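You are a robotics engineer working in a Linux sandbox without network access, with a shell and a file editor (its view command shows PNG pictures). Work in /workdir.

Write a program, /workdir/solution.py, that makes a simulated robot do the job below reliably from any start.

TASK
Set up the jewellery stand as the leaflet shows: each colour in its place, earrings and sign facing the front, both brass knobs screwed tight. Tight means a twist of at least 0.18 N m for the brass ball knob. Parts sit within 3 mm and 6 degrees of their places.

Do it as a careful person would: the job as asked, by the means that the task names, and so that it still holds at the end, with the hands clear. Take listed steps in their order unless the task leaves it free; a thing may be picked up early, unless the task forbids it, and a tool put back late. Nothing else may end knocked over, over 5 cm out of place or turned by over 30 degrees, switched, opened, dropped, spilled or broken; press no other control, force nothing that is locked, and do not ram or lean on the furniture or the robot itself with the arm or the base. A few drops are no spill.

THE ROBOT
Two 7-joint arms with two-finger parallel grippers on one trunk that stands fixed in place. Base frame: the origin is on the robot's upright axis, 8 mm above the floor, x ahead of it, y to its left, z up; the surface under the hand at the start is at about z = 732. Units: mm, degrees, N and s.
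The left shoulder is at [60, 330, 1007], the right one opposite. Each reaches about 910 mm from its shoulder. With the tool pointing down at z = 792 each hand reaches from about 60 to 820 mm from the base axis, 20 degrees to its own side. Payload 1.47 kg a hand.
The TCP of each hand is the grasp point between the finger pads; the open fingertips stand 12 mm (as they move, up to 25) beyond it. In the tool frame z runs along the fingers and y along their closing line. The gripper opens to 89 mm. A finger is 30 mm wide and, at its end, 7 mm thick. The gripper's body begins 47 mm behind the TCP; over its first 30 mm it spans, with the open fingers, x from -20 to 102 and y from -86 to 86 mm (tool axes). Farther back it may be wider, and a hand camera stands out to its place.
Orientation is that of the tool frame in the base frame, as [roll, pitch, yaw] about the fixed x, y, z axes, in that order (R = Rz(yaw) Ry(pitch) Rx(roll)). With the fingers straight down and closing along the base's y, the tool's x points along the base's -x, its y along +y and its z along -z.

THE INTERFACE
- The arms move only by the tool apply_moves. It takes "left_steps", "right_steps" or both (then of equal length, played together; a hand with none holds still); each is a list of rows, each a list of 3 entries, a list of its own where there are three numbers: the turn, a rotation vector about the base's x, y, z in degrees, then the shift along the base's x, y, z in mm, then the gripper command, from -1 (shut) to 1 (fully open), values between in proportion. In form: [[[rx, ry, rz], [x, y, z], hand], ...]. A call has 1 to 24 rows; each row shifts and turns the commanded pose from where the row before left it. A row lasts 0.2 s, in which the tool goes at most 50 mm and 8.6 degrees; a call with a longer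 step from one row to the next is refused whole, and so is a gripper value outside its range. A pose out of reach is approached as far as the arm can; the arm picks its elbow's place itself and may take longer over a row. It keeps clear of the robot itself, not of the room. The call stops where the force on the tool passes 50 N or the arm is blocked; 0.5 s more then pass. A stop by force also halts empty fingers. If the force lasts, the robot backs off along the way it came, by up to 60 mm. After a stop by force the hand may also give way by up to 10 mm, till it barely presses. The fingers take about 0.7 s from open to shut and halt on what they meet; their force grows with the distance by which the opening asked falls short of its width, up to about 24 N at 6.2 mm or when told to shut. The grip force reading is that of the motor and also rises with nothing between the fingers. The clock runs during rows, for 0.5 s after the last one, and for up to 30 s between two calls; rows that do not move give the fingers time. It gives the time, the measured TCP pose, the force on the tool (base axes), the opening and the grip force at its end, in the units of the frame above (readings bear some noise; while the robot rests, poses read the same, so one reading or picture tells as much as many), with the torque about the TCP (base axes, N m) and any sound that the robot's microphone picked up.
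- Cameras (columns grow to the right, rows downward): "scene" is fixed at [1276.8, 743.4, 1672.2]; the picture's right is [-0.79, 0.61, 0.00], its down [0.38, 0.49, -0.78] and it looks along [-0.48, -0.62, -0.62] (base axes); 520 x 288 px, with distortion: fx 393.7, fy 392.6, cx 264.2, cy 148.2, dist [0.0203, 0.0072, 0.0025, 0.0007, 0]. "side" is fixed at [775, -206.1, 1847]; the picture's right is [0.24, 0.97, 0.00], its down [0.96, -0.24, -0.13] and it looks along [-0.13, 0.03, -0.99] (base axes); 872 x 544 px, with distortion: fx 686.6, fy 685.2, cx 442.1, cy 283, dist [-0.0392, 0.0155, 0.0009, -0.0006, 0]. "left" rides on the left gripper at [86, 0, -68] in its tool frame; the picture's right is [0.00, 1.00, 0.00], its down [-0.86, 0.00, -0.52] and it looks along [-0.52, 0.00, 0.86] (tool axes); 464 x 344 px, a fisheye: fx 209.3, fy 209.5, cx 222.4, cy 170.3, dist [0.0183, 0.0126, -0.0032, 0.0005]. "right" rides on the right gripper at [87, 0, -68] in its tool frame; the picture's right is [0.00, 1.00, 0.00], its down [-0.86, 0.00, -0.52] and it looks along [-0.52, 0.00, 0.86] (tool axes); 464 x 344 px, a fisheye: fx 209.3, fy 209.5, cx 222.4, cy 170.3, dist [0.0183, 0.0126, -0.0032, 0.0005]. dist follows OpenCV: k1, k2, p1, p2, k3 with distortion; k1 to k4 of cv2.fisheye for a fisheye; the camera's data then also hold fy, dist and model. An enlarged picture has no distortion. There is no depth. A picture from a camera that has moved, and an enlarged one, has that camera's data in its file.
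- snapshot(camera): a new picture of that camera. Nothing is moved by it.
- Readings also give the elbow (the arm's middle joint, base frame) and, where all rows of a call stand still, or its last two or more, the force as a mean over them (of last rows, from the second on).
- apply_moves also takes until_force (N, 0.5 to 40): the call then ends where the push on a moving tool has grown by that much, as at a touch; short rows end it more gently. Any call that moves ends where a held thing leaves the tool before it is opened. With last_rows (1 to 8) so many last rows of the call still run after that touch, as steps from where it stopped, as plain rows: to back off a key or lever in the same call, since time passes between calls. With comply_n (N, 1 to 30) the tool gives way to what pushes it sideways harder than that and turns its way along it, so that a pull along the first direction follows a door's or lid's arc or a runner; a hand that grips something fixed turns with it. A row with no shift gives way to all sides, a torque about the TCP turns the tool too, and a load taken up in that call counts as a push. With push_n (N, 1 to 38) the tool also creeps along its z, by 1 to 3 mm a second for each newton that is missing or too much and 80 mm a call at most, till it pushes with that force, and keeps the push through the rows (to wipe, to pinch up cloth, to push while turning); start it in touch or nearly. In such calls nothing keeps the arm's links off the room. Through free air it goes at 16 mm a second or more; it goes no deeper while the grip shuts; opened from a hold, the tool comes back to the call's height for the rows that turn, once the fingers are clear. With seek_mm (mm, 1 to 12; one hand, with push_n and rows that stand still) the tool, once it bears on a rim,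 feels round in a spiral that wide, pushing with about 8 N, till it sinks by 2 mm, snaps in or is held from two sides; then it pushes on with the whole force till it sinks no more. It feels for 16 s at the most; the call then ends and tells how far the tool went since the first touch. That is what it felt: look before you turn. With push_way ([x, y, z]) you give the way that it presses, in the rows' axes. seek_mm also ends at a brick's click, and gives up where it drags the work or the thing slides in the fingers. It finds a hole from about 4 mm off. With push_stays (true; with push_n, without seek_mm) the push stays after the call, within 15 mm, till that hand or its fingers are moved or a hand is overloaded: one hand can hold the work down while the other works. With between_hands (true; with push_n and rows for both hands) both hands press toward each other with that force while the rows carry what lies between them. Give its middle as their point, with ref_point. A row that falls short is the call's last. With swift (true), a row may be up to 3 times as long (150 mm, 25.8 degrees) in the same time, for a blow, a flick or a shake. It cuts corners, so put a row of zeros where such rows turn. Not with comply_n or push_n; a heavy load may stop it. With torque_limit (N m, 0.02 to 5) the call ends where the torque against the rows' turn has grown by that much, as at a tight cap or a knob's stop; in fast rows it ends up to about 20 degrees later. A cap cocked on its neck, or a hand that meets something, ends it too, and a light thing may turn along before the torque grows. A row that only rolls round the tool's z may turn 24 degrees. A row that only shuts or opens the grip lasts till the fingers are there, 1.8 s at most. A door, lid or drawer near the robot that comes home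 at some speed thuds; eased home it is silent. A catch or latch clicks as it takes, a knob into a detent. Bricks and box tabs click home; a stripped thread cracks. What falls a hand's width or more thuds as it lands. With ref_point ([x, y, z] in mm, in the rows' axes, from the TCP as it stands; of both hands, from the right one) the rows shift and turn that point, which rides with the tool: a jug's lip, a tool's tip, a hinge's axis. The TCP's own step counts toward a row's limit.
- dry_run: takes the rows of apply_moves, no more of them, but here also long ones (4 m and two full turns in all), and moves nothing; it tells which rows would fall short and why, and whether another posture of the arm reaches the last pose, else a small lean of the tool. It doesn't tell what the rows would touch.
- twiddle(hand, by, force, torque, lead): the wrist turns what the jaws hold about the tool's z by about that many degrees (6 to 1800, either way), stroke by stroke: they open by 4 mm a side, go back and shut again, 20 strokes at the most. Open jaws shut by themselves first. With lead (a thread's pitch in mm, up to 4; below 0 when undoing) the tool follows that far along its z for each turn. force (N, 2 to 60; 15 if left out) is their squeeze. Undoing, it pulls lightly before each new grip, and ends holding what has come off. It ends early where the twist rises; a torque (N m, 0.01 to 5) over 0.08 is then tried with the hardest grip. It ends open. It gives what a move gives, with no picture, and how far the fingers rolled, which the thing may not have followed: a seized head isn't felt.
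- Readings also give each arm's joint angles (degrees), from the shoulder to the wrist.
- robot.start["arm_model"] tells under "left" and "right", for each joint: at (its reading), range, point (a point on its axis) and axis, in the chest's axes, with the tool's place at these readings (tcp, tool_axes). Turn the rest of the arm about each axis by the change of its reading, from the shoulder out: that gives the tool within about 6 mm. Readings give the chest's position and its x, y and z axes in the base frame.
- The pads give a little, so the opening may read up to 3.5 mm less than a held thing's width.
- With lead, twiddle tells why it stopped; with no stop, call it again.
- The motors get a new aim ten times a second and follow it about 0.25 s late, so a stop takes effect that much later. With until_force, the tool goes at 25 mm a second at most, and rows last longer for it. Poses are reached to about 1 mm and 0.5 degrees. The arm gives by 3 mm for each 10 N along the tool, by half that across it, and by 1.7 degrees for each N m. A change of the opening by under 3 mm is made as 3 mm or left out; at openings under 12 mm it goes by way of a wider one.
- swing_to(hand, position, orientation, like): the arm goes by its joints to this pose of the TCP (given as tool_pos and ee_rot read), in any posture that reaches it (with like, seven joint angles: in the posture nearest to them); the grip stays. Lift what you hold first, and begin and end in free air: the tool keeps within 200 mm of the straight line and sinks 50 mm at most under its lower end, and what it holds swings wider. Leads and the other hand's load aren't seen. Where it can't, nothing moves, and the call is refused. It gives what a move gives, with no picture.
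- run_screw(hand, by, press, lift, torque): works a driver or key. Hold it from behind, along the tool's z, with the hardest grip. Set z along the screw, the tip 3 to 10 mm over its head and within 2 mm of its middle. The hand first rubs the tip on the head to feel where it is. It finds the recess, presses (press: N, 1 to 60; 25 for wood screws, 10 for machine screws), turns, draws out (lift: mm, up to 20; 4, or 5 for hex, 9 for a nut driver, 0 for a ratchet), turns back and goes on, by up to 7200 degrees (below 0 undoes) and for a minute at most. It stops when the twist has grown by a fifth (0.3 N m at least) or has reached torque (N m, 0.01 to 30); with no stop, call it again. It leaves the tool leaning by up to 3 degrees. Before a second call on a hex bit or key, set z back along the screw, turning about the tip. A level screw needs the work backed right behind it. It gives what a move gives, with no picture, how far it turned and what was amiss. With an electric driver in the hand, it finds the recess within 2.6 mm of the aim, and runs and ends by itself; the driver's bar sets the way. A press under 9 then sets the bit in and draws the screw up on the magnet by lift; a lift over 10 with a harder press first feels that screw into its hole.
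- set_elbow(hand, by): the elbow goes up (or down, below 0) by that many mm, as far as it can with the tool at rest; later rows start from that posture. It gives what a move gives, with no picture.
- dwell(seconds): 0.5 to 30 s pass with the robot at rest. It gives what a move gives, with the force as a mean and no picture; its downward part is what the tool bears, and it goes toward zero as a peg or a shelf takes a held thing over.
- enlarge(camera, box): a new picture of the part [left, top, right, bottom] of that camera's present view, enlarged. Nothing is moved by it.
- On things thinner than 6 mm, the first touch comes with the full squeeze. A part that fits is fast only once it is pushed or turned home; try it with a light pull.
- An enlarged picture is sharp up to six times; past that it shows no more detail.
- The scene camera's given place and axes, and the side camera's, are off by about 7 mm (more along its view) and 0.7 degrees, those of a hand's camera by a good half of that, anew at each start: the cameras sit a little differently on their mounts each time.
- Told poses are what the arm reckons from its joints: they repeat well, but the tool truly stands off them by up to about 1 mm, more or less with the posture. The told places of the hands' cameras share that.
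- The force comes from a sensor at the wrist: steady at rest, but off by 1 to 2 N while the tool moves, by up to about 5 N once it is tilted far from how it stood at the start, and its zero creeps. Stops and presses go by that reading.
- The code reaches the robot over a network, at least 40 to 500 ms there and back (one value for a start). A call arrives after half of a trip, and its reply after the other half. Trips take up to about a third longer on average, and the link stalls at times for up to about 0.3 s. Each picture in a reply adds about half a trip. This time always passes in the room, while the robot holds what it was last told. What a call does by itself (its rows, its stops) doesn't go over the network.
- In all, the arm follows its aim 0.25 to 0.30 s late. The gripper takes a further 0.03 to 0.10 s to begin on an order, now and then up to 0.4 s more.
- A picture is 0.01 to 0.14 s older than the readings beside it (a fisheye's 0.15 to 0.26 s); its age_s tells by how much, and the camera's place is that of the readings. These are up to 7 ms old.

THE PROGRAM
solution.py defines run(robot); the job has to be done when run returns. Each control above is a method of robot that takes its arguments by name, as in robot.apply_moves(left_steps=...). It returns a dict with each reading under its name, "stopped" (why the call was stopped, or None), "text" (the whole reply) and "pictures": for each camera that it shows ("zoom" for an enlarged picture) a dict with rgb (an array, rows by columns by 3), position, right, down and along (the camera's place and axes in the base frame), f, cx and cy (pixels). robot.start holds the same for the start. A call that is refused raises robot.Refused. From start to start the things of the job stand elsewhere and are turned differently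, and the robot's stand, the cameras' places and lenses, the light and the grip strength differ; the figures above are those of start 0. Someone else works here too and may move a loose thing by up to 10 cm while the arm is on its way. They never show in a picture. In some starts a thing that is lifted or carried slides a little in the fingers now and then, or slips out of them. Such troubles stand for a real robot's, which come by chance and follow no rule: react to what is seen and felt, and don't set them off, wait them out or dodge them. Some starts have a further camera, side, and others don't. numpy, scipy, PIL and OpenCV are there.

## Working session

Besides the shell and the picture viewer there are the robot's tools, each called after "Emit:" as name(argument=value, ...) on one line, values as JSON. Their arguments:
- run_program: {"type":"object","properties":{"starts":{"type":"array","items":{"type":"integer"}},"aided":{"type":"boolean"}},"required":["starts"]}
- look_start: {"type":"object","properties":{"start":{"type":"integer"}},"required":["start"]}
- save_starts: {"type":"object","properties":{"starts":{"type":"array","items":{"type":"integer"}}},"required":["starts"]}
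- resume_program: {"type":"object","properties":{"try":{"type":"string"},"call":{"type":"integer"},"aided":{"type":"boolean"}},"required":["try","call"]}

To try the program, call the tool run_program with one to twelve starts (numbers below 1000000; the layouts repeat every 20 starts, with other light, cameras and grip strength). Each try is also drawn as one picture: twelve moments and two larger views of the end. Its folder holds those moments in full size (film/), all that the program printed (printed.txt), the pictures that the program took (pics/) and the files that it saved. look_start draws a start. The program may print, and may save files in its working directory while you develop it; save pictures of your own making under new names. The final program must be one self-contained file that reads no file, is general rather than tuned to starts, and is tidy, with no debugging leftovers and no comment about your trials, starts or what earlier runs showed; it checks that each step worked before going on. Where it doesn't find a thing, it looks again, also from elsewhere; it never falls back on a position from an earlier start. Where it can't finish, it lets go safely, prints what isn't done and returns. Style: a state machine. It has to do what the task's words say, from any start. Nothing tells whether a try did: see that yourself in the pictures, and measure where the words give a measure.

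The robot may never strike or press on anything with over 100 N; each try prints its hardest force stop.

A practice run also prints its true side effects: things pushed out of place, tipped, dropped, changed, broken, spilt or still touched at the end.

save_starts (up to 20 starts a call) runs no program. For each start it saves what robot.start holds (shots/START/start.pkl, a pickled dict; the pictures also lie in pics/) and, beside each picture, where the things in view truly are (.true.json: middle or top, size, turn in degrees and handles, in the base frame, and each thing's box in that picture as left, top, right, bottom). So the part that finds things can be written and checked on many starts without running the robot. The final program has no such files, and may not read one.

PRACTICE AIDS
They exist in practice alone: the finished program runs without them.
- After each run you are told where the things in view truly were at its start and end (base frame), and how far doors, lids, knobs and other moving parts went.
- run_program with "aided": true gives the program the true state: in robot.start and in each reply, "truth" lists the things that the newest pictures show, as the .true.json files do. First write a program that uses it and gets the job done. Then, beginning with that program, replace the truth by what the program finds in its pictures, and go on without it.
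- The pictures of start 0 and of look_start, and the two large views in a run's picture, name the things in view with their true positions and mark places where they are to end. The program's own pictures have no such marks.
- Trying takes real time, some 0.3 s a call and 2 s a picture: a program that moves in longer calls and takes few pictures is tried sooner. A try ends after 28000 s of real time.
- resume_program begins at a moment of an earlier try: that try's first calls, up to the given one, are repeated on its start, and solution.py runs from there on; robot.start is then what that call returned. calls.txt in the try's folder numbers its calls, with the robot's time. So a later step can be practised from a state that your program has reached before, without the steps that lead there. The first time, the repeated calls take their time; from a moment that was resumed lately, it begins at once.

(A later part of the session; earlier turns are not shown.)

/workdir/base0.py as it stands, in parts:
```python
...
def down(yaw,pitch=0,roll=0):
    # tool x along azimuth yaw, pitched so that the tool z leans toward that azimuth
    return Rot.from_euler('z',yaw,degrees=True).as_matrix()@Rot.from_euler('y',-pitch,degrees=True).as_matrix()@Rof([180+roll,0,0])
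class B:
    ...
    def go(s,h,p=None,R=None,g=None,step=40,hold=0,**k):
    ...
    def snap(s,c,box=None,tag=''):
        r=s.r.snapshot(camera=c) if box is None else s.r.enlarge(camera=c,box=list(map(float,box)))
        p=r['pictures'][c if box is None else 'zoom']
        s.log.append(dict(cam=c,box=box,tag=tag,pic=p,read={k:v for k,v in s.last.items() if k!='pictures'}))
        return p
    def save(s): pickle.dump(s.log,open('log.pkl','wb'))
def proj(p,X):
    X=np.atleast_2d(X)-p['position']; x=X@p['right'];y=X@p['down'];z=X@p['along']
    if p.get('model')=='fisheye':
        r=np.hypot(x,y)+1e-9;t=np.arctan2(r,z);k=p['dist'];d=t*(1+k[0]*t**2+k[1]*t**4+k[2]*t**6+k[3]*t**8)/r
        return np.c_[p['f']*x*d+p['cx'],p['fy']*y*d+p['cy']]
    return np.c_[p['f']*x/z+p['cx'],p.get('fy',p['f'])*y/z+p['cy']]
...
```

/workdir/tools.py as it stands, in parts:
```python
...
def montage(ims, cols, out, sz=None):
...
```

View /workdir/v/b.png

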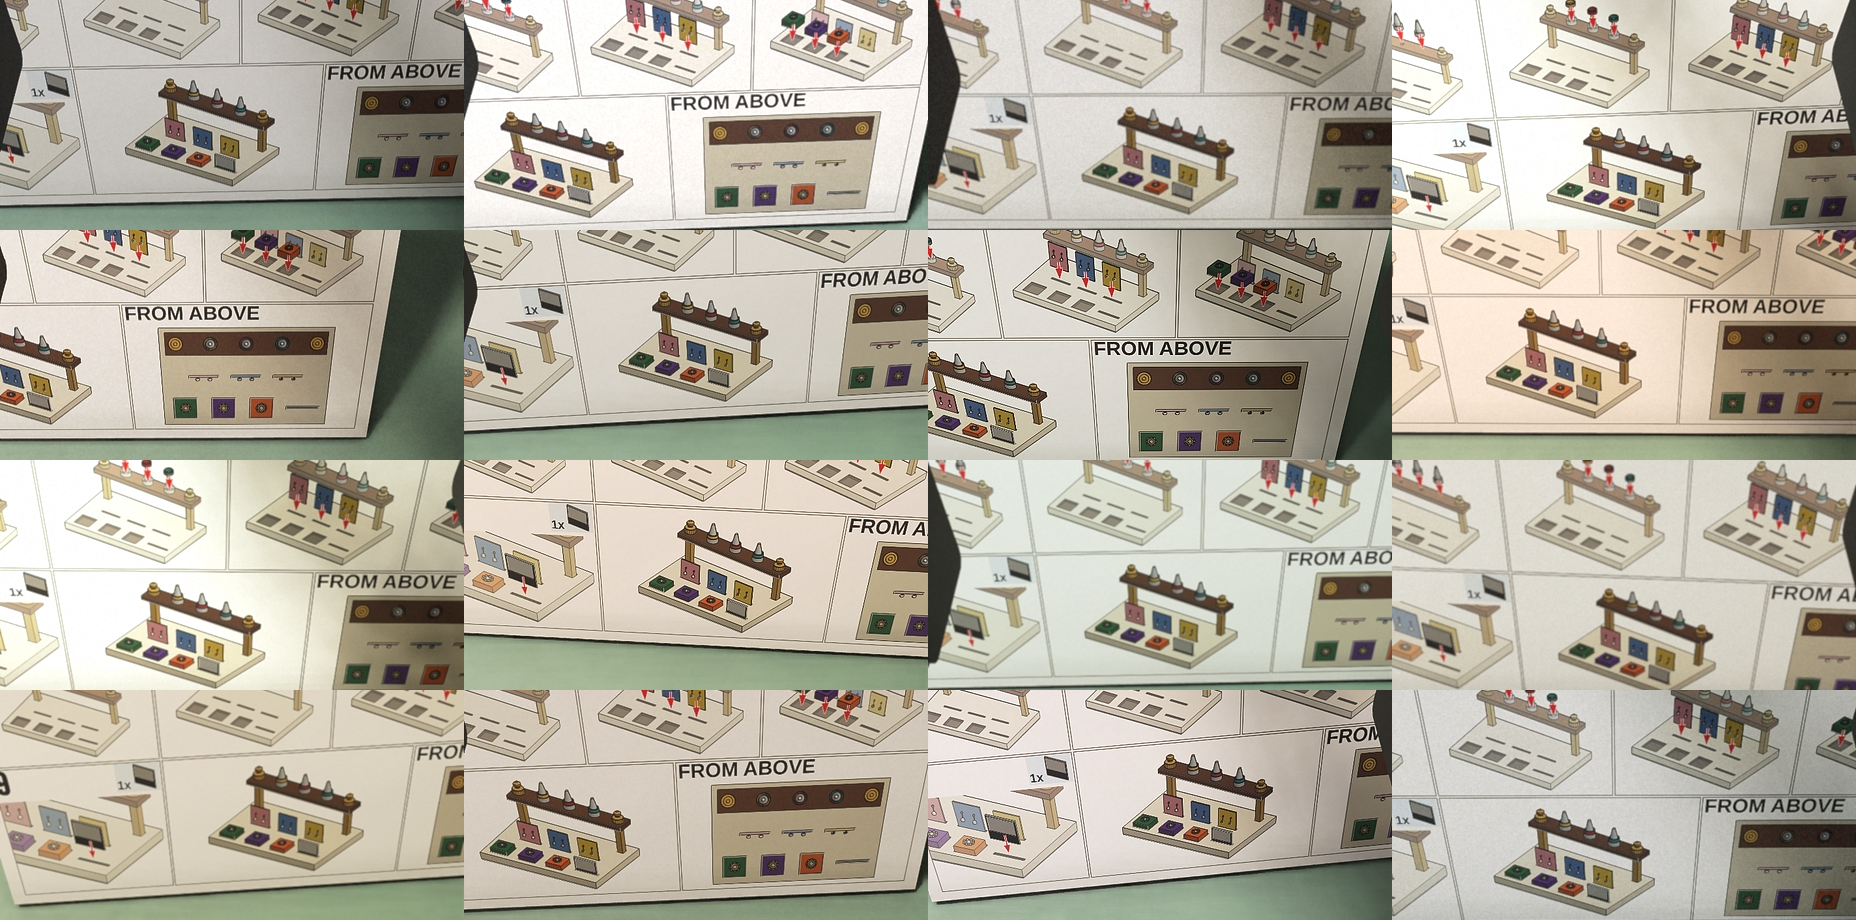

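```bash
cd /workdir; mkdir -p src
cat > src/10_geometry.py <<'E'
import itertools
from dataclasses import dataclass, field

import cv2
import numpy as np
from scipy.spatial import ConvexHull
from scipy.spatial.transform import Rotation

# ---------------------------------------------------------------------------
# Geometry. Poses are 4 x 4 matrices; lengths are in mm, angles in degrees.
# ---------------------------------------------------------------------------

X, Y, Z = np.eye(3)


def unit(v):
    v = np.asarray(v, float)
    return v / np.maximum(np.linalg.norm(v, axis=-1, keepdims=True), 1e-12)


def norm(v):
    return np.linalg.norm(v, axis=-1)


def shift(x=0.0, y=0.0, z=0.0):
    pose = np.eye(4)
    pose[:3, 3] = x, y, z
    return pose


def turn(vector, about=None):
    """A turn by a rotation vector, about the origin or about a point."""
    pose = np.eye(4)
    pose[:3, :3] = cv2.Rodrigues(np.radians(np.asarray(vector, float)))[0]
    if about is not None:
        pose[:3, 3] = about - pose[:3, :3] @ about
    return pose


def inverse(pose):
    result = np.eye(4)
    result[:3, :3] = pose[:3, :3].T
    result[:3, 3] = -pose[:3, 3] @ pose[:3, :3]
    return result


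def apply(pose, points):
    return np.asarray(points, float) @ pose[:3, :3].T + pose[:3, 3]


def turn_between(start, end):
    """The rotation vector, in base axes, that leads from one pose to another."""
    return Rotation.from_matrix(end[:3, :3] @ start[:3, :3].T).as_rotvec(degrees=True)


def angle(a, b):
    return float(np.degrees(np.arccos(np.clip(unit(a) @ unit(b), -1, 1))))


def swing(a, b):
    """The shortest rotation vector that takes direction a to direction b."""
    axis = np.cross(a, b)
    if norm(axis) < 1e-9:
        axis = np.cross(a, X if abs(a[0]) < 0.9 else Y)
    return unit(axis) * angle(a, b)


def heading(v):
    return float(np.degrees(np.arctan2(v[1], v[0])))


def blend(start, end, share):
    pose = turn(turn_between(start, end) * share) @ start
    pose[:3, 3] = start[:3, 3] + share * (end[:3, 3] - start[:3, 3])
    return pose


def circle(radius, z, count):
    phase = (np.arange(count) + 0.5) * 2 * np.pi / count
    return np.c_[radius * np.cos(phase), radius * np.sin(phase), np.full(count, float(z))]


class Shape:
    """A solid made of convex pieces, with the edges that a camera can see on it."""

    def __init__(self, spacing=1.5):
        self.spacing = spacing
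        self.corners, self.planes, self.rounds = [], [], []
        self.points, self.tangents = np.zeros((0, 3)), np.zeros((0, 3))
        self.middle, self.radius = np.zeros(3), 0.0

    def piece(self, corners):
        corners = np.asarray(corners, float)
        self.corners.append(corners)
        self.planes.append(np.unique(np.round(ConvexHull(corners).equations, 5), axis=0))
        self.cloud = np.vstack(self.corners)
        self.all_planes = np.vstack(self.planes)
        self.first_plane = np.cumsum([0] + [len(p) for p in self.planes[:-1]])
        self.middle = (self.cloud.min(0) + self.cloud.max(0)) / 2
        self.radius = norm(self.cloud - self.middle).max()
        return self

    def mark(self, points, tangents):
        self.points = np.vstack([self.points, points])
        self.tangents = np.vstack([self.tangents, np.broadcast_to(unit(tangents), np.shape(points))])
        return self

    def line(self, a, b, spacing=None):
        a, b = np.asarray(a, float), np.asarray(b, float)
        count = max(1, round(norm(b - a) / (spacing or self.spacing)))
        return self.mark(a + np.outer((np.arange(count) + 1) / (count + 1), b - a), b - a)

    def loop(self, corners, spacing=None):
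        for a, b in zip(corners, np.roll(corners, 1, axis=0)):
            self.line(a, b, spacing)
        return self

    def oblong(self, x, y, z, size_x, size_y):
        signs = np.array([[-1, -1, 0], [1, -1, 0], [1, 1, 0], [-1, 1, 0]])
        return self.loop(signs * [size_x / 2, size_y / 2, 0] + [x, y, z])

    def rim(self, radius, z, x=0.0, y=0.0):
        points = circle(radius, 0, max(12, round(2 * np.pi * radius / self.spacing)))
        return self.mark(points + [x, y, z], np.cross(Z, points))

    def box(self, xs, ys, zs, edges=True, spacing=None, pose=np.eye(4)):
        corners = apply(pose, list(itertools.product(xs, ys, zs)))
        for i, bit in itertools.product(range(8), (1, 2, 4)):
            if edges and not i & bit:
                self.line(corners[i], corners[i | bit], spacing)
        return self.piece(corners)

    def lathe(self, *profile, rims=(0, -1)):
        """A convex body of revolution about z, from (radius, z) pairs."""
        self.rounds += list(zip(profile, profile[1:]))
        for index in rims:
            self.rim(*profile[index])
        return self.piece(np.vstack([circle(r, z, 20) for r, z in profile]))

    def edges(self, eye):
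        """Points and tangents of the creases, and of the outlines seen from the eye."""
        points, tangents = [self.points], [self.tangents]
        for (r0, z0), (r1, z1) in self.rounds:
            cosine = (r0 + (r1 - r0) * (eye[2] - z0) / (z1 - z0)) / max(norm(eye[:2]), 1e-6)
            if abs(cosine) >= 0.97:
                continue
            count = max(1, round(np.hypot(r1 - r0, z1 - z0) / self.spacing))
            for side in (-1, 1):
                phase = np.arctan2(eye[1], eye[0]) + side * np.arccos(cosine)
                out = np.array([np.cos(phase), np.sin(phase), 0])
                along = (r1 - r0) * out + (z1 - z0) * Z
                points.append(r0 * out + z0 * Z + np.outer((np.arange(count) + 0.5) / count, along))
                tangents.append(np.tile(unit(along), (count, 1)))
        return np.vstack(points), np.vstack(tangents)

    def distance(self, points):
        """A lower bound of each point's distance from the solid, negative inside it."""
        heights = points @ self.all_planes[:, :3].T + self.all_planes[:, 3]
        return np.maximum.reduceat(heights, self.first_plane, axis=1).min(1)

    def hides(self, points, eye, grown=0.0):
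        """Which of the points the solid hides from the eye."""
        if not len(points):
            return np.zeros(0, bool)
        normals, offsets = self.all_planes[:, :3], self.all_planes[:, 3] - grown
        here = points @ normals.T + offsets
        fall = here - (normals @ eye + offsets)
        fall[np.abs(fall) < 1e-9] = 1e-9
        crossing = here / fall
        enters = np.maximum.reduceat(np.where(fall > 0, crossing, 0), self.first_plane, axis=1)
        leaves = np.minimum.reduceat(np.where(fall < 0, crossing, 1), self.first_plane, axis=1)
        return (np.maximum(enters, 0) < np.minimum(leaves, 1)).any(1)
E
cat > m4.py <<'E'
from tools import *
exec(open('src/10_geometry.py').read())
np.set_printoptions(precision=2,suppress=True,linewidth=150)
for h in('left','right'):
  A=[]
  for f in sorted(glob.glob('data/*.pkl')):
    S=pickle.load(open(f,'rb'))[-1]['start'];p=S['pictures'][h]
    T=np.eye(4);T[:3,:3]=Rot.from_euler('xyz',S[h+'_ee_rot'],degrees=True).as_matrix();T[:3,3]=S[h+'_tool_pos']
    C=np.eye(4);C[:3,:3]=np.c_[p['right'],p['down'],p['along']];C[:3,3]=p['position']
    M=inverse(T)@C;A.append(np.r_[M[:3,3],Rot.from_matrix(M[:3,:3]).as_euler('xyz',degrees=True),p['f'],p['cx'],p['cy']])
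  print(np.mean(A,0),np.std(A,0))
E
python3 m4.py
cat base0.py > solution.py; cat >> solution.py <<'E'
def run(robot):
    b=B(robot); b.fish=robot.start['pictures']['left']; show=b.show; b.show=lambda *a:None
    for h,s in(('left',1),('right',-1)):
        p=b.pose(h)[0]; b.go(h,[p[0],p[1],1130])
        b.swing(h,[480,480*s,1130],down(20*s,10),[0,0,0,100,0,80,0])
    def sq(h,X,rad,tag):
        X=np.array(X,float)
        p=dict(b.fish); q,R=b.pose(h); p['position']=q+R@[86,0,-68]; p['right']=R[:,1]; p['down']=R@[-.855,0,-.518]; p['along']=R@[-.518,0,.855]
        u,v=proj(p,X)[0]; w=209*rad/np.linalg.norm(X-p['position']); w=min(w,170)
        u=np.clip(u,w,464-w); v=np.clip(v,w,344-w)
        b.snap(h,[u-w,v-w,u+w,v+w],tag)
    def look(h,X,D,az,pitch,a=31):
        R=down(az,pitch); d=R@[-np.sin(np.radians(a)),0,np.cos(np.radians(a))]
        b.go(h,np.array(X)-D*d-R@[86,0,-68],R,hold=4)
    h='right'
    P=[666,-87,756]
    b.go(h,[620,-330,1090],down(0,20))
    for D,az,pi in((380,0,30),(330,-50,20),(330,50,25),(300,0,8),(260,-90,12),(250,20,35),(200,0,25)):
        look(h,P,D,az,pi,22); sq(h,P,min(170,D*.6),'plinth')
    b.snap(h,None,'plinthfish')
    b.go(h,[800,-150,950],down(0,60))
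    for g in (1,.4,-.2,-.7,-1):
        b.go(h,g=g,hold=6); w=b.last[h+'_grip_width']; print(g,w,b.last[h+'_grasp_force'])
        q,R=b.pose(h)
        if w>50:
            for s in(-1,1): sq(h,q+R@[0,s*(w/2+4),-3],36,'fing')
        else: sq(h,q+R@[0,0,3],w/2+26,'fing')
    b.go(h,[700,-400,1000],down(0,10),g=1)
    for X,tag,rad in (([581,-504,800],'post',62),([581,-504,835],'post',25),([630,-457,760],'knob',28),([517,-538,758],'cone',36),([711,-453,768],'bridge',150),([650,-450,748],'trayR',190)):
        for az,pi in ((0,-5),(-80,0),(70,25)):
            if tag in('bridge','trayR') and pi<10: pi=14
            if tag=='cone': az={0:60,-80:-110,70:100}[az]
            look(h,X,{'bridge':280,'trayR':330,'cone':270,'knob':270}.get(tag,240),az,pi); sq(h,X,rad,tag)
    b.go(h,[480,-480,1130],down(-20,10))
    h='left'
    for az,pi in ((0,-3),(-50,12),(80,0),(130,5)):
        look(h,[640,270,760],270,az,pi)
        for X,tag,rad in (([650,247,752],'ring',25),([587,245,778],'card',45),([724,241,759],'pad',38),([646,329,765],'sign',45),([655,243,748],'trayL',170)):
            sq(h,X,rad,tag)
    b.save()
E
```

```text
[ 86.07   0.97 -67.9  -31.12   0.01  89.98 209.3  222.4  170.3 ] [0.24 0.17 0.37 0.04 0.06 0.05 0.   0.   0.  ]
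[ 86.35   0.18 -67.11 -31.12   0.01  89.98 209.3  222.4  170.3 ] [0.16 0.17 0.13 0.05 0.06 0.06 0.   0.   0.  ]
```

Emit:
run_program(starts=[0])

```text
start 0: the program ran to its end; ended at 168 s after 97 calls; force stops 0; side effects: none; picture: runs/008_start0/film.png
truly, at the start (base frame, mm): cream display plinth middle [666.0, -87.0, 744.0], turned 88.0 degrees; square brass post middle [579.0, -564.0, 790.0], turned 88.0 degrees; square brass post middle [581.0, -504.0, 790.0], turned 88.0 degrees; walnut bridge middle [711.0, -453.0, 762.0], turned 88.0 degrees; grey ring cone middle [517.0, -538.0, 758.0], turned -50.0 degrees; wide gold ring middle [648.0, 195.0, 752.0], turned 88.0 degrees; pink earring card middle [590.0, 333.0, 769.0], turned 88.0 degrees; green brooch pad middle [724.0, 241.0, 759.0], turned 88.0 degrees; grey ring cone middle [653.0, -263.0, 758.0], turned -92.0 degrees; wide red ring middle [650.0, 247.0, 752.0], turned 88.0 degrees; blue earring card middle [584.0, 157.0, 769.0], turned 88.0 degrees; purple brooch pad middle [727.0, 326.0, 759.0], turned 88.0 degrees; grey ring cone middle [491.0, -395.0, 742.0], turned 37.0 degrees; wide teal ring middle [632.0, 96.0, 736.0], turned 16.0 degrees; yellow earring card middle [587.0, 245.0, 769.0], turned 88.0 degrees; orange brooch pad middle [721.0, 156.0, 759.0], turned 88.0 degrees
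truly, at the end (base frame, mm): cream display plinth middle [666.0, -87.0, 744.0], turned 88.0 degrees; square brass post middle [579.0, -564.0, 790.0], turned 88.0 degrees; square brass post middle [581.0, -504.0, 790.0], turned 88.0 degrees; walnut bridge middle [711.0, -453.0, 762.0], turned 88.0 degrees; grey ring cone middle [517.0, -538.0, 758.0], turned -50.0 degrees; wide gold ring middle [648.0, 195.0, 752.0], turned 88.0 degrees; pink earring card middle [590.0, 333.0, 769.0], turned 88.0 degrees; green brooch pad middle [724.0, 241.0, 759.0], turned 88.0 degrees; grey ring cone middle [653.0, -263.0, 758.0], turned -92.0 degrees; wide red ring middle [650.0, 247.0, 752.0], turned 88.0 degrees; blue earring card middle [584.0, 157.0, 769.0], turned 88.0 degrees; purple brooch pad middle [727.0, 326.0, 759.0], turned 88.0 degrees; grey ring cone middle [491.0, -395.0, 742.0], turned 37.0 degrees; wide teal ring middle [632.0, 96.0, 736.0], turned 16.0 degrees; yellow earring card middle [587.0, 245.0, 769.0], turned 88.0 degrees; orange brooch pad middle [721.0, 156.0, 759.0], turned 88.0 degrees
1 88.9 0.1
0.4 61.9 0.1
-0.2 35.9 0.1
-0.7 12.7 0.1
-1 0.0 19.4
```

```bash
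cd /workdir; python3 -c "
from tools import *
L=pickle.load(open('runs/008_start0/log.pkl','rb'))
print([(i,l['tag']) for i,l in enumerate(L)])
im=lambda i:L[i]['pic']['rgb'][:,:,::-1]
montage([im(i) for i in range(len(L)) if L[i]['tag'] in ('post','knob','cone','sign','card')]+[im(i) for i in (8,12,13,14,33,35,40)],7,'v/a.png',(280,280))
"
```

```text
[(0, 'plinth'), (1, 'plinth'), (2, 'plinth'), (3, 'plinth'), (4, 'plinth'), (5, 'plinth'), (6, 'plinth'), (7, 'plinthfish'), (8, 'fing'), (9, 'fing'), (10, 'fing'), (11, 'fing'), (12, 'fing'), (13, 'fing'), (14, 'fing'), (15, 'post'), (16, 'post'), (17, 'post'), (18, 'post'), (19, 'post'), (20, 'post'), (21, 'knob'), (22, 'knob'), (23, 'knob'), (24, 'cone'), (25, 'cone'), (26, 'cone'), (27, 'bridge'), (28, 'bridge'), (29, 'bridge'), (30, 'trayR'), (31, 'trayR'), (32, 'trayR'), (33, 'ring'), (34, 'card'), (35, 'pad'), (36, 'sign'), (37, 'trayL'), (38, 'ring'), (39, 'card'), (40, 'pad'), (41, 'sign'), (42, 'trayL'), (43, 'ring'), (44, 'card'), (45, 'pad'), (46, 'sign'), (47, 'trayL'), (48, 'ring'), (49, 'card'), (50, 'pad'), (51, 'sign'), (52, 'trayL')]
```

View /workdir/v/a.png

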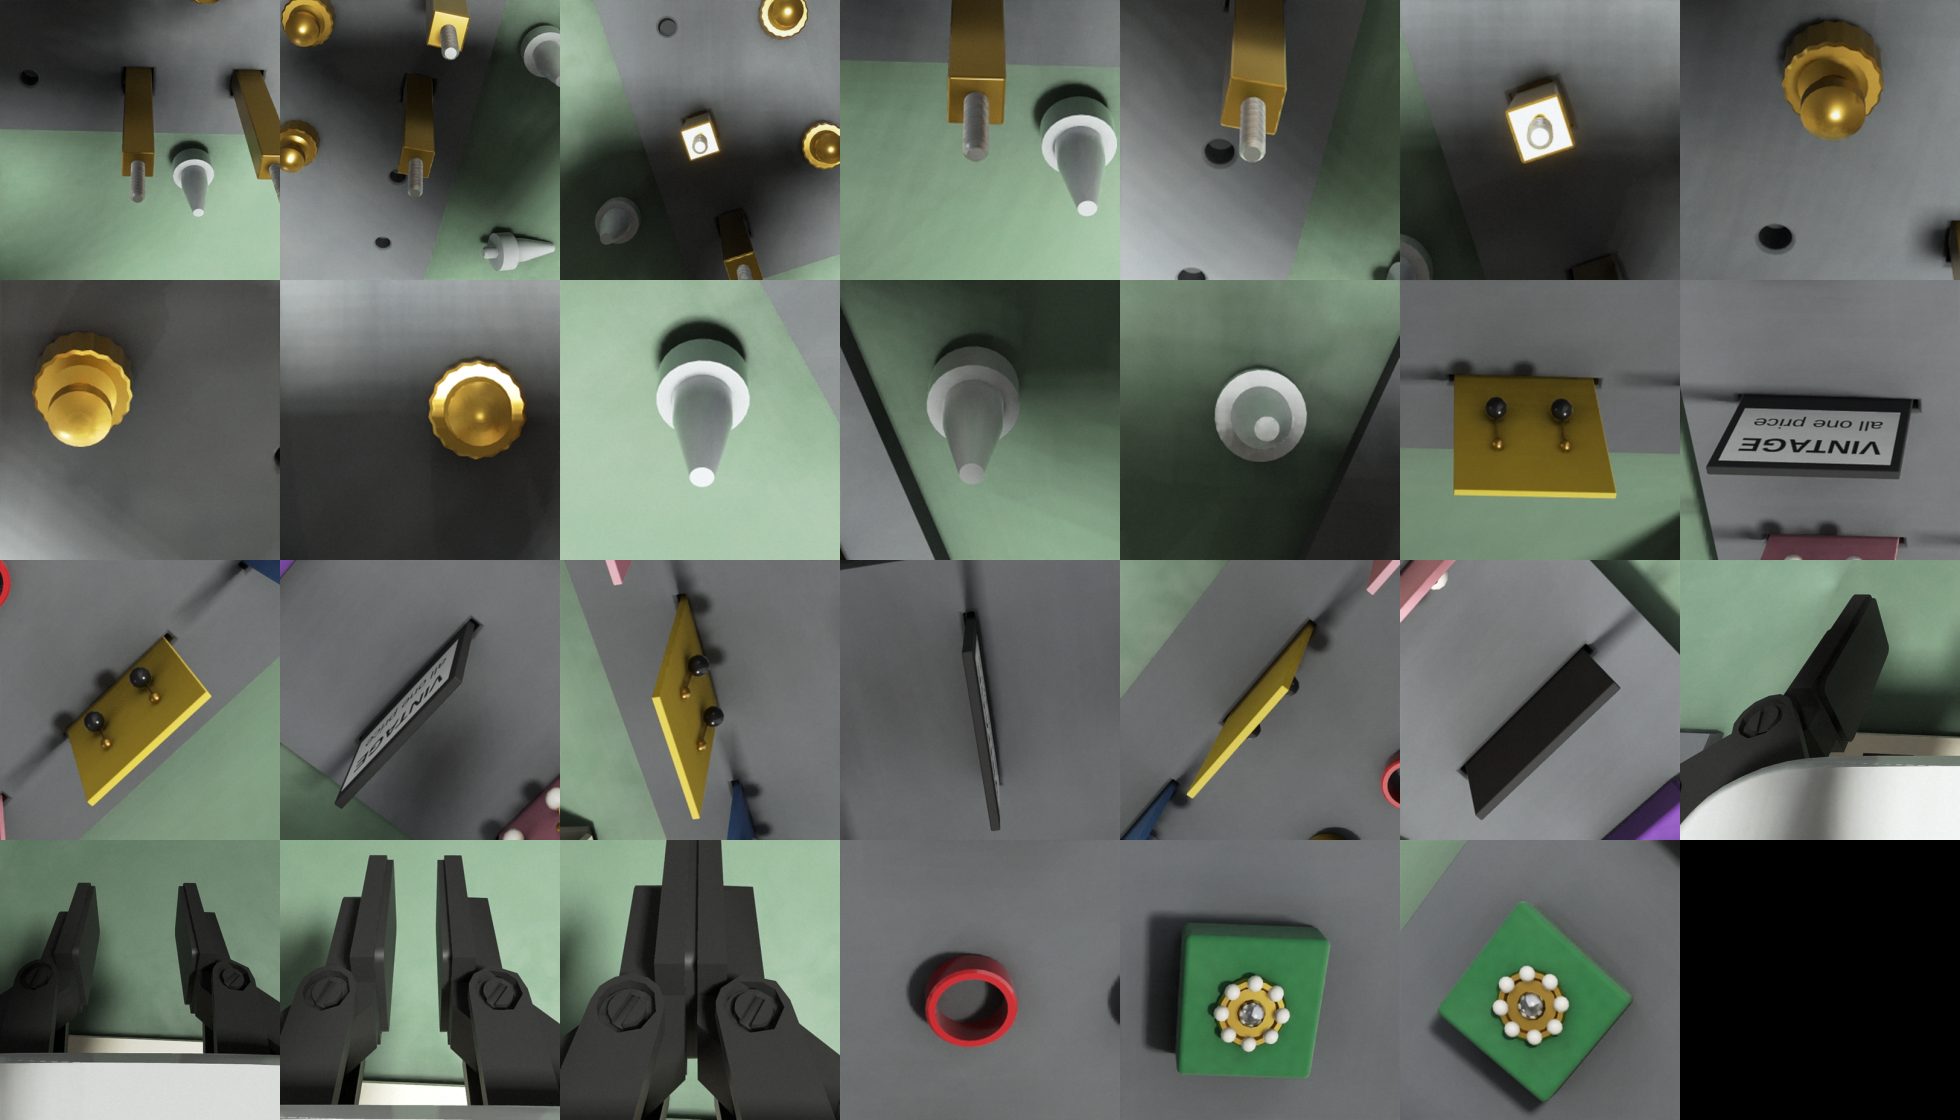

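```bash
cd /workdir; cp runs/008_start0/log.pkl shapes.pkl; cat > src/30_pictures.py <<'E'
# ---------------------------------------------------------------------------
# Pictures, and fitting shapes to their edges
# ---------------------------------------------------------------------------


def told_pose(shot):
    pose = shift(*shot["position"])
    pose[:3, :3] = Rotation.from_matrix(np.c_[shot["right"], shot["down"], shot["along"]]).as_matrix()
    return pose


class Camera:
    """A hand camera: its lens, its place on the tool as told and as measured, and its colour cast."""

    def __init__(self, shot, tool):
        self.told = inverse(tool) @ told_pose(shot)
        self.mount = self.told.copy()
        self.gains = np.ones(3, np.float32)
        self.wide = Picture(shot, self)


class Picture:
    """A picture of a hand camera. Blockers are the (shape, pose) pairs of the hand itself."""

    def __init__(self, shot, camera, opening=OPEN):
        self.shot, self.camera, self.opening = shot, camera, opening
        self.tool = told_pose(shot) @ inverse(camera.told)
        self.blockers = [(hand_shape(opening), self.tool)]
        self.rgb = cv2.GaussianBlur(np.asarray(shot["rgb"], np.float32), (0, 0), 0.7)
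        self.size = np.array(self.rgb.shape[1::-1])
        self.slopes = [cv2.Sobel(self.rgb, -1, dx, 1 - dx, scale=1 / 8) for dx in (1, 0)]
        lit = (self.rgb.min(2) > 8) & (self.rgb.max(2) < 250)
        self.grain = max(0.3, float(np.median(norm(self.slopes[0])[lit])) if lit.any() else 0)

    @property
    def pose(self):
        return self.tool @ self.camera.mount

    @property
    def eye(self):
        return self.pose[:3, 3]

    def lens(self, points):
        """Pixels of points given in the camera's frame."""
        shot = self.shot
        if shot.get("model") == "fisheye":
            off_axis = np.maximum(norm(points[..., :2]), 1e-9)
            theta = np.arctan2(off_axis, points[..., 2])
            scale = theta * np.polyval([*shot["dist"][::-1], 1], np.minimum(theta, 1.6) ** 2) / off_axis
        else:
            scale = 1 / np.maximum(points[..., 2], 1.0)
        return points[..., :2] * scale[..., None] * [shot["f"], shot.get("fy", shot["f"])] + [shot["cx"], shot["cy"]]

    def project(self, points):
        return self.lens(apply(inverse(self.pose), points))

    def covers(self, pixels, border=3):
        inside = ((pixels >= border) & (pixels <= self.size - 1 - border)).all(-1)
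        if self.shot.get("model") == "fisheye":
            inside &= norm(pixels - [self.shot["cx"], self.shot["cy"]]) < 1.08 * self.shot["f"]
        return inside

    def ray(self, pixel):
        shot = self.shot
        flat = (np.asarray(pixel, float) - [shot["cx"], shot["cy"]]) / [shot["f"], shot.get("fy", shot["f"])]
        if shot.get("model") == "fisheye":
            theta = np.linspace(0, 1.5, 200)
            bent = theta * np.polyval([*shot["dist"][::-1], 1], theta ** 2)
            flat = unit(flat) * np.tan(np.interp(norm(flat), bent, theta))
        return self.pose[:3, :3] @ unit([*flat, 1])

    def at_height(self, pixel, z):
        ray = self.ray(pixel)
        return self.eye + ray * (z - self.eye[2]) / min(ray[2], -0.05)

    def scale(self, point):
        """Pixels for each mm at a point."""
        across = unit(np.cross(point - self.eye, self.pose[:3, 1]))
        return max(0.05, float(norm(self.project(point + across) - self.project(point))))

    def free(self, points, blockers):
        """Which of the points are in the picture and hidden by nothing."""
        seen = self.covers(self.project(points))
        if not seen.any():
            return seen
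        eye, middle = self.eye, points.mean(0)
        spread, line = norm(points - middle).max(), unit(middle - eye)
        for grown, group in ((1.0, self.blockers), (-0.5, blockers)):
            for shape, pose in group:
                if norm(np.cross(apply(pose, shape.middle) - eye, line)) < 1.3 * spread + shape.radius:
                    back = inverse(pose)
                    seen[seen] = ~shape.hides(apply(back, points[seen]), apply(back, eye), grown)
        return seen

    def outline(self, shape, pose, blockers):
        """The visible edge points of a shape: in its own frame, as pixels, and their normals."""
        to_camera = inverse(self.pose) @ pose
        eye = inverse(to_camera)[:3, 3]
        points, tangents = shape.edges(eye)
        seen = ~shape.hides(points, eye, -0.12) & (np.abs((unit(points - eye) * tangents).sum(1)) < 0.97)
        points, tangents = points[seen], tangents[seen]
        if blockers is None:
            seen = self.covers(self.lens(apply(to_camera, points)))
        else:
            seen = self.free(apply(pose, points), blockers)
        points, tangents = points[seen], tangents[seen]
        pixels = self.lens(apply(to_camera, points))
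        along = unit(self.lens(apply(to_camera, points + 0.1 * tangents)) - pixels)
        return points, pixels, along[:, ::-1] * [1, -1]

    def edges_near(self, pixels, normals, reach):
        """Offsets along the normals at which the picture has edges, and how clear each is (0 to 1)."""
        steps = np.arange(-np.ceil(reach) - 1, np.ceil(reach) + 2)
        spots = pixels[:, None] + steps[None, :, None] * normals[:, None]
        slope_u, slope_v, colour = (sample(image, spots) for image in (*self.slopes, self.rgb))
        nu, nv = normals[:, 0, None, None], normals[:, 1, None, None]
        across, along = norm(slope_u * nu + slope_v * nv), norm(slope_v * nu - slope_u * nv)
        before, here, after = across[:, :-2], across[:, 1:-1], across[:, 2:]
        peak = (here >= before) & (here > after) & (here > 2.5 * self.grain) & (here > 1.7 * along[:, 1:-1])
        offsets = steps[1:-1] + np.clip(0.5 * (before - after) / np.minimum(before + after - 2 * here, -1e-6), -1, 1)
        faint = 2.5 * self.grain + 0.012 * norm(colour[:, 1:-1])
        return offsets, peak * here / (here + faint)


def sample(image, pixels):
    return cv2.remap(image, np.clip(pixels, -1e4, 1e4).astype(np.float32), None, cv2.INTER_LINEAR,
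                     borderMode=cv2.BORDER_REPLICATE)


def adjust(sights, spreads, reach):
    """Find the parameters that lay shapes on the edges in pictures.

    Each sight is (picture, shape, pose as a function of the parameters, blockers). The parameters
    start at zero and are believed to lie within their spreads; edges are sought within reach mm.
    """
    spreads = np.asarray(spreads, float)
    values = np.zeros(len(spreads))
    nudges = 0.01 * np.eye(len(spreads))
    for width in [w for w in (16, 10, 6, 4, 2.5, 1.6, 1.0, 0.6) if w <= reach] + [0.4]:
        matches = []
        for picture, shape, pose_of, blockers in sights:
            pose = pose_of(values)
            points, pixels, normals = picture.outline(shape, pose, blockers)
            if len(points):
                span = max(1.5, width * picture.scale(apply(pose, points.mean(0))))
                offsets, clear = picture.edges_near(pixels, normals, min(span, 60))
                matches.append((picture, pose_of, points, pixels, normals, span, offsets, clear))
        for narrowing in (0.6, 0.45, 0.35):
            matrix, vector = np.diag(spreads ** -2), -values * spreads ** -2
            for picture, pose_of, points, pixels, normals, span, offsets, clear in matches:
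                to_camera = inverse(picture.pose)
                poses = np.array([to_camera @ pose_of(v) for v in (values, *(values + nudges))])
                seen = picture.lens(points @ poses[:, :3, :3].transpose(0, 2, 1) + poses[:, None, :3, 3])
                moved = ((seen - pixels) * normals).sum(2)
                gaps = offsets - moved[0][:, None]
                trust = clear * np.exp(-0.5 * (gaps / (narrowing * span)) ** 2)
                best = np.arange(len(points)), trust.argmax(1)
                slopes = (moved[1:] - moved[0]) / 0.01
                weighted = slopes * trust[best] / max(1.0, 0.5 * span) ** 2
                matrix += weighted @ slopes.T
                vector += weighted @ gaps[best]
            values += np.linalg.solve(matrix, vector)
    return values


def edge_support(picture, shape, pose, blockers, slack=0.3):
    """How well the picture's edges bear out a pose (0 to 1), and on how many points that rests."""
    points, pixels, normals = picture.outline(shape, pose, blockers)
    if not len(points):
        return 0.0, 0
    span = max(0.8, slack * picture.scale(apply(pose, points.mean(0))))
    offsets, clear = picture.edges_near(pixels, normals, 2.5 * span)
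    return float((np.minimum(1.4 * clear, 1) * np.exp(-0.5 * (offsets / span) ** 2)).max(1).mean()), len(points)


def fit(pictures, shape, pose, blockers, reach=4.0, rise=3.0, tilt=0.01, spin=10.0):
    """Refine a pose. Rise, tilt and spin tell how far its height and its angles may be off."""
    middle = apply(pose, shape.middle)

    def pose_of(values):
        return shift(*values[:3]) @ turn(values[3:], middle) @ pose

    sights = [(picture, shape, pose_of, blockers) for picture in pictures]
    return pose_of(adjust(sights, [2 * reach, 2 * reach, rise, tilt, tilt, spin], reach))
E
cat > dev.py <<'E'
from tools import *
import time,sys,os
np.set_printoptions(precision=2,suppress=True,linewidth=170)
def load(g,upto=99):
    for f in sorted(glob.glob('/workdir/src/*.py')):
        if int(os.path.basename(f)[:2])<=upto: exec(compile(open(f).read(),f,'exec'),g)
def draw(pic,items,z=1,col=(0,0,255)):
    im=cv2.resize(np.ascontiguousarray(pic.shot['rgb'][:,:,::-1]),None,fx=z,fy=z,interpolation=cv2.INTER_CUBIC)
    for it in items:
        _,px,_=pic.outline(it[0],it[1],it[2] if len(it)>2 else [])
        for u,v in np.round((px+.5)*z-.5).astype(int): im[v:v+1+(z>1.5),u:u+1+(z>1.5)]=col
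    return im
def toolpose(r,h):
    T=np.eye(4);T[:3,:3]=Rot.from_euler('xyz',r[h+'_ee_rot'],degrees=True).as_matrix();T[:3,3]=r[h+'_tool_pos'];return T
E
cat > src/20_kit.py <<'E'
OPEN = 88.9
def finger_tip(opening):
    """How far the fingertips stand beyond the TCP."""
    return np.sqrt(55.0 ** 2 - (opening / 2 - 9.0) ** 2) - 29.9
def hand_shape(opening):
    tip, half = finger_tip(opening), opening / 2
    shape = Shape(5.0)
    for side in (-1, 1):
        shape.box((-16, 16), (side * half, side * (half + 7)), (tip - 40, tip))
        shape.box((-8, 8), (side * (half + 6), side * (half + 14)), (tip - 40, tip - 7))
        shape.box((-16, 16), (side * (half + 2), side * (half + 18)), (tip - 55, tip - 38))
        shape.box((-16, 16), (side * (half + 2), side * (half + 42)), (tip - 90, tip - 50))
    shape.box((-30, 30), (-52, 52), (-150, -47))
    return shape
E
cat > m5.py <<'E'
from dev import *
load(globals())
S=pickle.load(open('shots/0/start.pkl','rb'))
cams={h:Camera(S['pictures'][h],toolpose(S,h)) for h in('left','right')}
L=pickle.load(open('shapes.pkl','rb'))
for l in L: l['P']=Picture(l['pic'],cams[l['cam']],l['read'][l['cam']+'_grip_width'])
pics=lambda t:[l['P'] for l in L if l['tag']==t]
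def plinth(d=(17.1,6.15,53.7,43.5,6.75,61.8,122,-66,75,-4,60,70,106,95,150)):
    s=Shape(2.5).box((-d[13],d[13]),(-d[14],d[14]),(0,24),edges=False)
    s.loop([[-d[13],-d[14],24],[d[13],-d[14],24],[d[13],d[14],24],[-d[13],d[14],24]],6.1)
    for y in(-d[6],d[6]): s.oblong(d[7],y,24,d[0],d[0])
    for y in(-d[8],0,d[8]): s.oblong(d[9],y,24,d[1],d[2])
    for y in(-1,0,1): s.oblong(d[10],-40+y*d[11],24,d[3],d[3])
    return s.oblong(d[10],d[12],24,d[4],d[5])
def delta(v): return shift(*v[:3])@turn(v[3:6])
def calib(cam,P,sh,T0):
    for it in range(2):
        M=cam.mount
        def po(p): return lambda v: p.pose@inverse(delta(v))@inverse(p.pose)@shift(*v[6:9])@T0@turn(Z*v[9])
        v=adjust([(p,sh,po(p),[]) for p in P],[5,5,5,1,1,1,5,5,5,2],10 if it==0 else 1.6)
        cam.mount=M@delta(v);T0=shift(*v[6:9])@T0@turn(Z*v[9]);print(v)
    print(T0[:3,3],heading(T0[:3,0]),cam.mount[:3,3]);return T0
PL=plinth();T0=calib(cams['right'],pics('plinth'),PL,shift(666,-87,732)@turn(Z*-2))
if __name__=='__main__':
  for p in pics('plinth')+pics('plinthfish'):
    T=fit([p],PL,T0,[],2.5,5,2);print(T[:3,3]-T0[:3,3],turn_between(T0,T),edge_support(p,PL,T,[]),fit([p],PL,T0,[],2.5,5)[:3,3]-T0[:3,3],p.grain)
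TL=Shape(5).box((-110,110),(-135,135),(0,16))
T1=calib(cams['left'],pics('trayL'),TL,shift(656,243,732)@turn(Z*-2))
def shapefit(make,d,T,P,blk=[],sp=(3,3,.01,.01,.01,5),per=0.4,reach=2.5,dsp=2.):
    d=np.array(d,float);nd=len(d);x=np.zeros(nd+6+3*len(P));sig=np.r_[np.ones(nd)*dsp,sp,[per]*3*len(P)]
    Ts=T if isinstance(T,list) else [T]*len(P)
    po=lambda x,i:shift(*(x[nd:nd+3]+x[nd+6+3*i:nd+9+3*i]))@Ts[i]@turn(x[nd+3:nd+6])
    for w in [w for w in(4,4,2.5,2.5,1.6,1.6,1,1,.7,.7,.5,.5,.4,.4) if w<=reach]:
        A=np.diag(sig**-2.);b=-x*sig**-2.
        shs=[make(d+x[:nd]+e) for e in np.r_[np.zeros((1,nd)),1e-4*np.eye(nd)]]
        for i,p in enumerate(P):
            Tc=inverse(p.pose)@po(x,i);eye=inverse(Tc)[:3,3]
            sh=[s(p) if callable(s) else s for s in shs]
            pts,px,n=p.outline(sh[0],po(x,i),blk)
            if not len(pts): continue
            al=[s.edges(eye)[0] for s in sh];idx=np.array([np.argmin(norm(al[0]-q)) for q in pts])
            span=max(1.5,w*p.scale(apply(po(x,i),pts.mean(0))));off,cl=p.edges_near(px,n,span)
            tr=cl*np.exp(-.5*(off/(.5*span))**2);be=np.arange(len(pts)),tr.argmax(1)
            J=np.zeros((len(x),len(pts)))
            for k in range(len(x)):
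                e=np.zeros(len(x));e[k]=1e-4
                q=al[k+1][idx] if k<nd and len(al[k+1])==len(al[0]) else pts
                J[k]=((p.project(apply(po(x+e,i),q))-px)*n).sum(1)/1e-4
            W=J*tr[be]/max(1,.5*span)**2;A+=W@J.T;b+=W@off[be]
        x+=np.linalg.solve(A,b)
    sh=make(d+x[:nd]);print(make.__name__,d+x[:nd],'pose',Ts[0][:3,3]+x[nd:nd+3],x[nd+3:nd+6],np.abs(x[nd+6:]).max())
    return [draw(p,[(sh(p) if callable(sh) else sh,po(x,i),blk)]) for i,p in enumerate(P)]
if __name__=='__main__':
    ims=[]
    def tray(d):
        s=Shape(2).box((-d[0],d[0]),(-d[1],d[1]),(0,d[2]),spacing=6.1)
        for y in (d[3],d[3]+d[4],d[3]+2*d[4]): s.rim(d[5],d[2],d[6],y)
        return s
    TR=shift(651,-450,732)@turn(-2*Z);TR=fit(pics('trayR'),tray([100,150,16,0,55,4.5,-68]),TR,[],10,.01)
    ims+=shapefit(tray,[100,150,16,0,55,4.5,-68],TR,pics('trayR'))[:1]
    blk=[(tray([100,150,16,0,55,4.5,-68]),TR),(TL,T1)]
    def bridge(d):
        s=Shape(1.5).box((-d[0],d[0]),(-d[1],d[1]),(-d[2],0),spacing=4.1)
        for y in(-d[3],d[3]): s.rim(d[4],0,0,y)
        for y in(-d[5],0): s.rim(d[6],0,0,y)
        return s
    ims+=shapefit(bridge,[21,140,12,122,4.2,62,4.4],shift(711,-453,768)@turn(-2*Z),pics('bridge'),sp=(3,3,3,.01,.01,5))[:1]
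    def cone(d): return Shape(1.03).lathe((d[0],d[1]),(d[0],d[2])).lathe((d[3],d[2]),(d[4],d[5]))
    ims+=shapefit(cone,[12.5,9,21,8.5,3,53],shift(517,-538,732),pics('cone'))[:2]
    def post(d): return Shape(1.03).box((-d[0],d[0]),(-d[0],d[0]),(0,d[1])).lathe((d[2],d[1]),(d[2],d[3]))
    ims+=shapefit(post,[7,88,3,107],shift(581,-504,737)@turn(-2*Z),pics('post')[:5],blk,sp=(3,3,.01,1,1,5))[3:5]
    def knob(d):
        a=np.radians(np.arange(-50,81,13))
        return Shape(1.03).lathe((d[0],0),(d[0],d[1])).lathe((d[2],d[1]),(d[2],d[3])).lathe(*zip(d[4]*np.cos(a),d[5]+d[4]*np.sin(a)),rims=())
    K=pics('knob');print(K[0].at_height([(1834-1680)*464/280,76*464/280],759),K[1].at_height([83*464/280,(392-280)*464/280],759))
    c=K[2].at_height([(477-280)*464/280,(409-280)*464/280],759);print(c)
    ims+=shapefit(knob,[11,11,7,15,7,21],shift(c[0],c[1],748),K)[:2]
    def ring(d):
        s=Shape(1.03)
        o,i=circle(d[0],0,20),circle(d[1]+.15,0,20)
        for k in range(20): q=np.array([o[k-1],o[k],i[k-1],i[k]]);s.piece(np.r_[q,q+d[2]*Z])
        return s.rim(d[0],0).rim(d[0],d[2]).rim(d[1],0).rim(d[1],d[2])
    ims+=shapefit(ring,[11,9,8],shift(650,247,748),pics('ring'),reach=1.6)[:2]
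    def card(d): return Shape(1.53).box((-d[0],d[0]),(-d[1],d[1]),(0,d[2]))
    ims+=shapefit(card,[1.2,25,64],shift(584,245,737)@turn(-2*Z),pics('card'),blk,sp=(3,3,.01,.5,3,5))[:2]
    def sign(d): return Shape(1.53).box((-d[0],d[0]),(-d[1],d[1]),(0,d[2])).loop([[d[0],-d[3],d[4]],[d[0],d[3],d[4]],[d[0],d[3],d[5]],[d[0],-d[3],d[5]]])
    ims+=shapefit(sign,[1.5,29,44,26.5,15,41.5],T1@shift(-13,87,5),pics('sign'),blk,sp=(3,3,.01,.5,3,5),reach=4)[:2]
    def pad(d): return Shape(1.53).box((-d[0],d[0]),(-d[0],d[0]),(0,d[1]))
    ims+=shapefit(pad,[20,16],shift(724,241,748)@turn(-2*Z),pics('pad'))[:2]
    montage(ims,4,'v/a.png')
E
python3 m5.py
```

```text
[ 1.79  5.03 -5.41  0.47 -0.2  -0.32  1.69  0.19  1.19  0.29]
[ 0.01  0.01 -0.01  0.    0.   -0.02 -0.   -0.    0.01  0.02]
[667.69 -86.81 733.2 ] -1.6989162288179867 [ 85.08   2.2  -74.19]
[-0.15 -0.08  0.39] [0.02 0.06 0.04] (0.9370432814530099, 614) [-0.14 -0.07  0.36] 0.8376960754394531
[ 0.32 -0.01 -0.13] [ 0.18  0.09 -0.01] (0.9379200755939828, 614) [ 0.34  0.05 -0.15] 0.965927004814148
[ 0.13 -0.64 -0.31] [-0.08  0.05 -0.  ] (0.947399973725221, 614) [ 0.14 -0.66 -0.34] 1.0005888938903809
[-0.06  0.   -0.22] [ 0.11 -0.05 -0.03] (0.9341811270460356, 614) [-0.07  0.03 -0.22] 0.945946216583252
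[-0.2  -0.18 -0.44] [ 0.15 -0.02 -0.04] (0.9500668535987075, 614) [-0.19 -0.13 -0.45] 0.9214444756507874
[0.01 0.13 0.43] [-0.01  0.09  0.06] (0.9190985112650162, 586) [0.03 0.14 0.4 ] 1.07099449634552
[-0.14  0.21  0.13] [ 0.05 -0.01  0.02] (0.9434117833483028, 598) [-0.14  0.25  0.13] 0.8541092276573181
[0.21 0.53 0.06] [0.11 0.1  0.03] (0.8900688734490829, 598) [0.22 0.61 0.03] 1.4277288913726807
[ 0.76 -1.13  3.36  0.71  0.23 -0.01  2.23 -0.28  0.82  0.14]
[-0.08 -0.04  0.06 -0.    0.02 -0.02  0.01  0.01 -0.06  0.03]
[658.24 242.73 732.76] -1.83384581985946 [ 85.32   1.87 -64.61]
tray [ 99.89 149.8   16.63  -2.21  54.4    3.68 -69.3 ] pose [ 648.9 -451.3  732. ] [ 0.   -0.    0.02] 0.24763445906661657
bridge [ 21.09 140.45   7.78 122.37   3.85  62.1    4.16] pose [ 711.55 -452.61  767.55] [-0.    0.    0.51] 0.40281184726375746
cone [12.48  9.16 20.3   8.26  3.06 53.39] pose [ 518.16 -538.12  732.  ] [-0. -0. -0.] 0.8665434226396158
post [  6.83  86.27   3.03 106.43] pose [ 581.35 -505.43  737.  ] [-0.53  0.31  4.71] 0.5871112143719129
[ 647.52 -461.6   759.  ] [ 644.82 -461.12  759.  ]
[ 645.63 -461.41  759.  ]
knob [12.06 12.96  7.65 19.95  8.22 22.73] pose [ 645.23 -461.32  748.  ] [0. 0. 0.] 0.3278419527416168
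ring [11.6   9.12  7.76] pose [650.3  246.69 748.  ] [ 0. -0. -0.] 0.8371024014904399
card [ 1.16 24.9  65.13] pose [583.63 245.03 737.  ] [-0.01  1.19  0.13] 0.6885460090863534
sign [ 1.9  27.39 44.49 27.36 18.65 44.39] pose [647.8  329.99 737.76] [ 0.19  1.28 -0.08] 1.0175965465962258
pad [19.8  16.65] pose [724.23 240.14 748.  ] [ 0.   -0.    0.22] 0.8318783689977118
```

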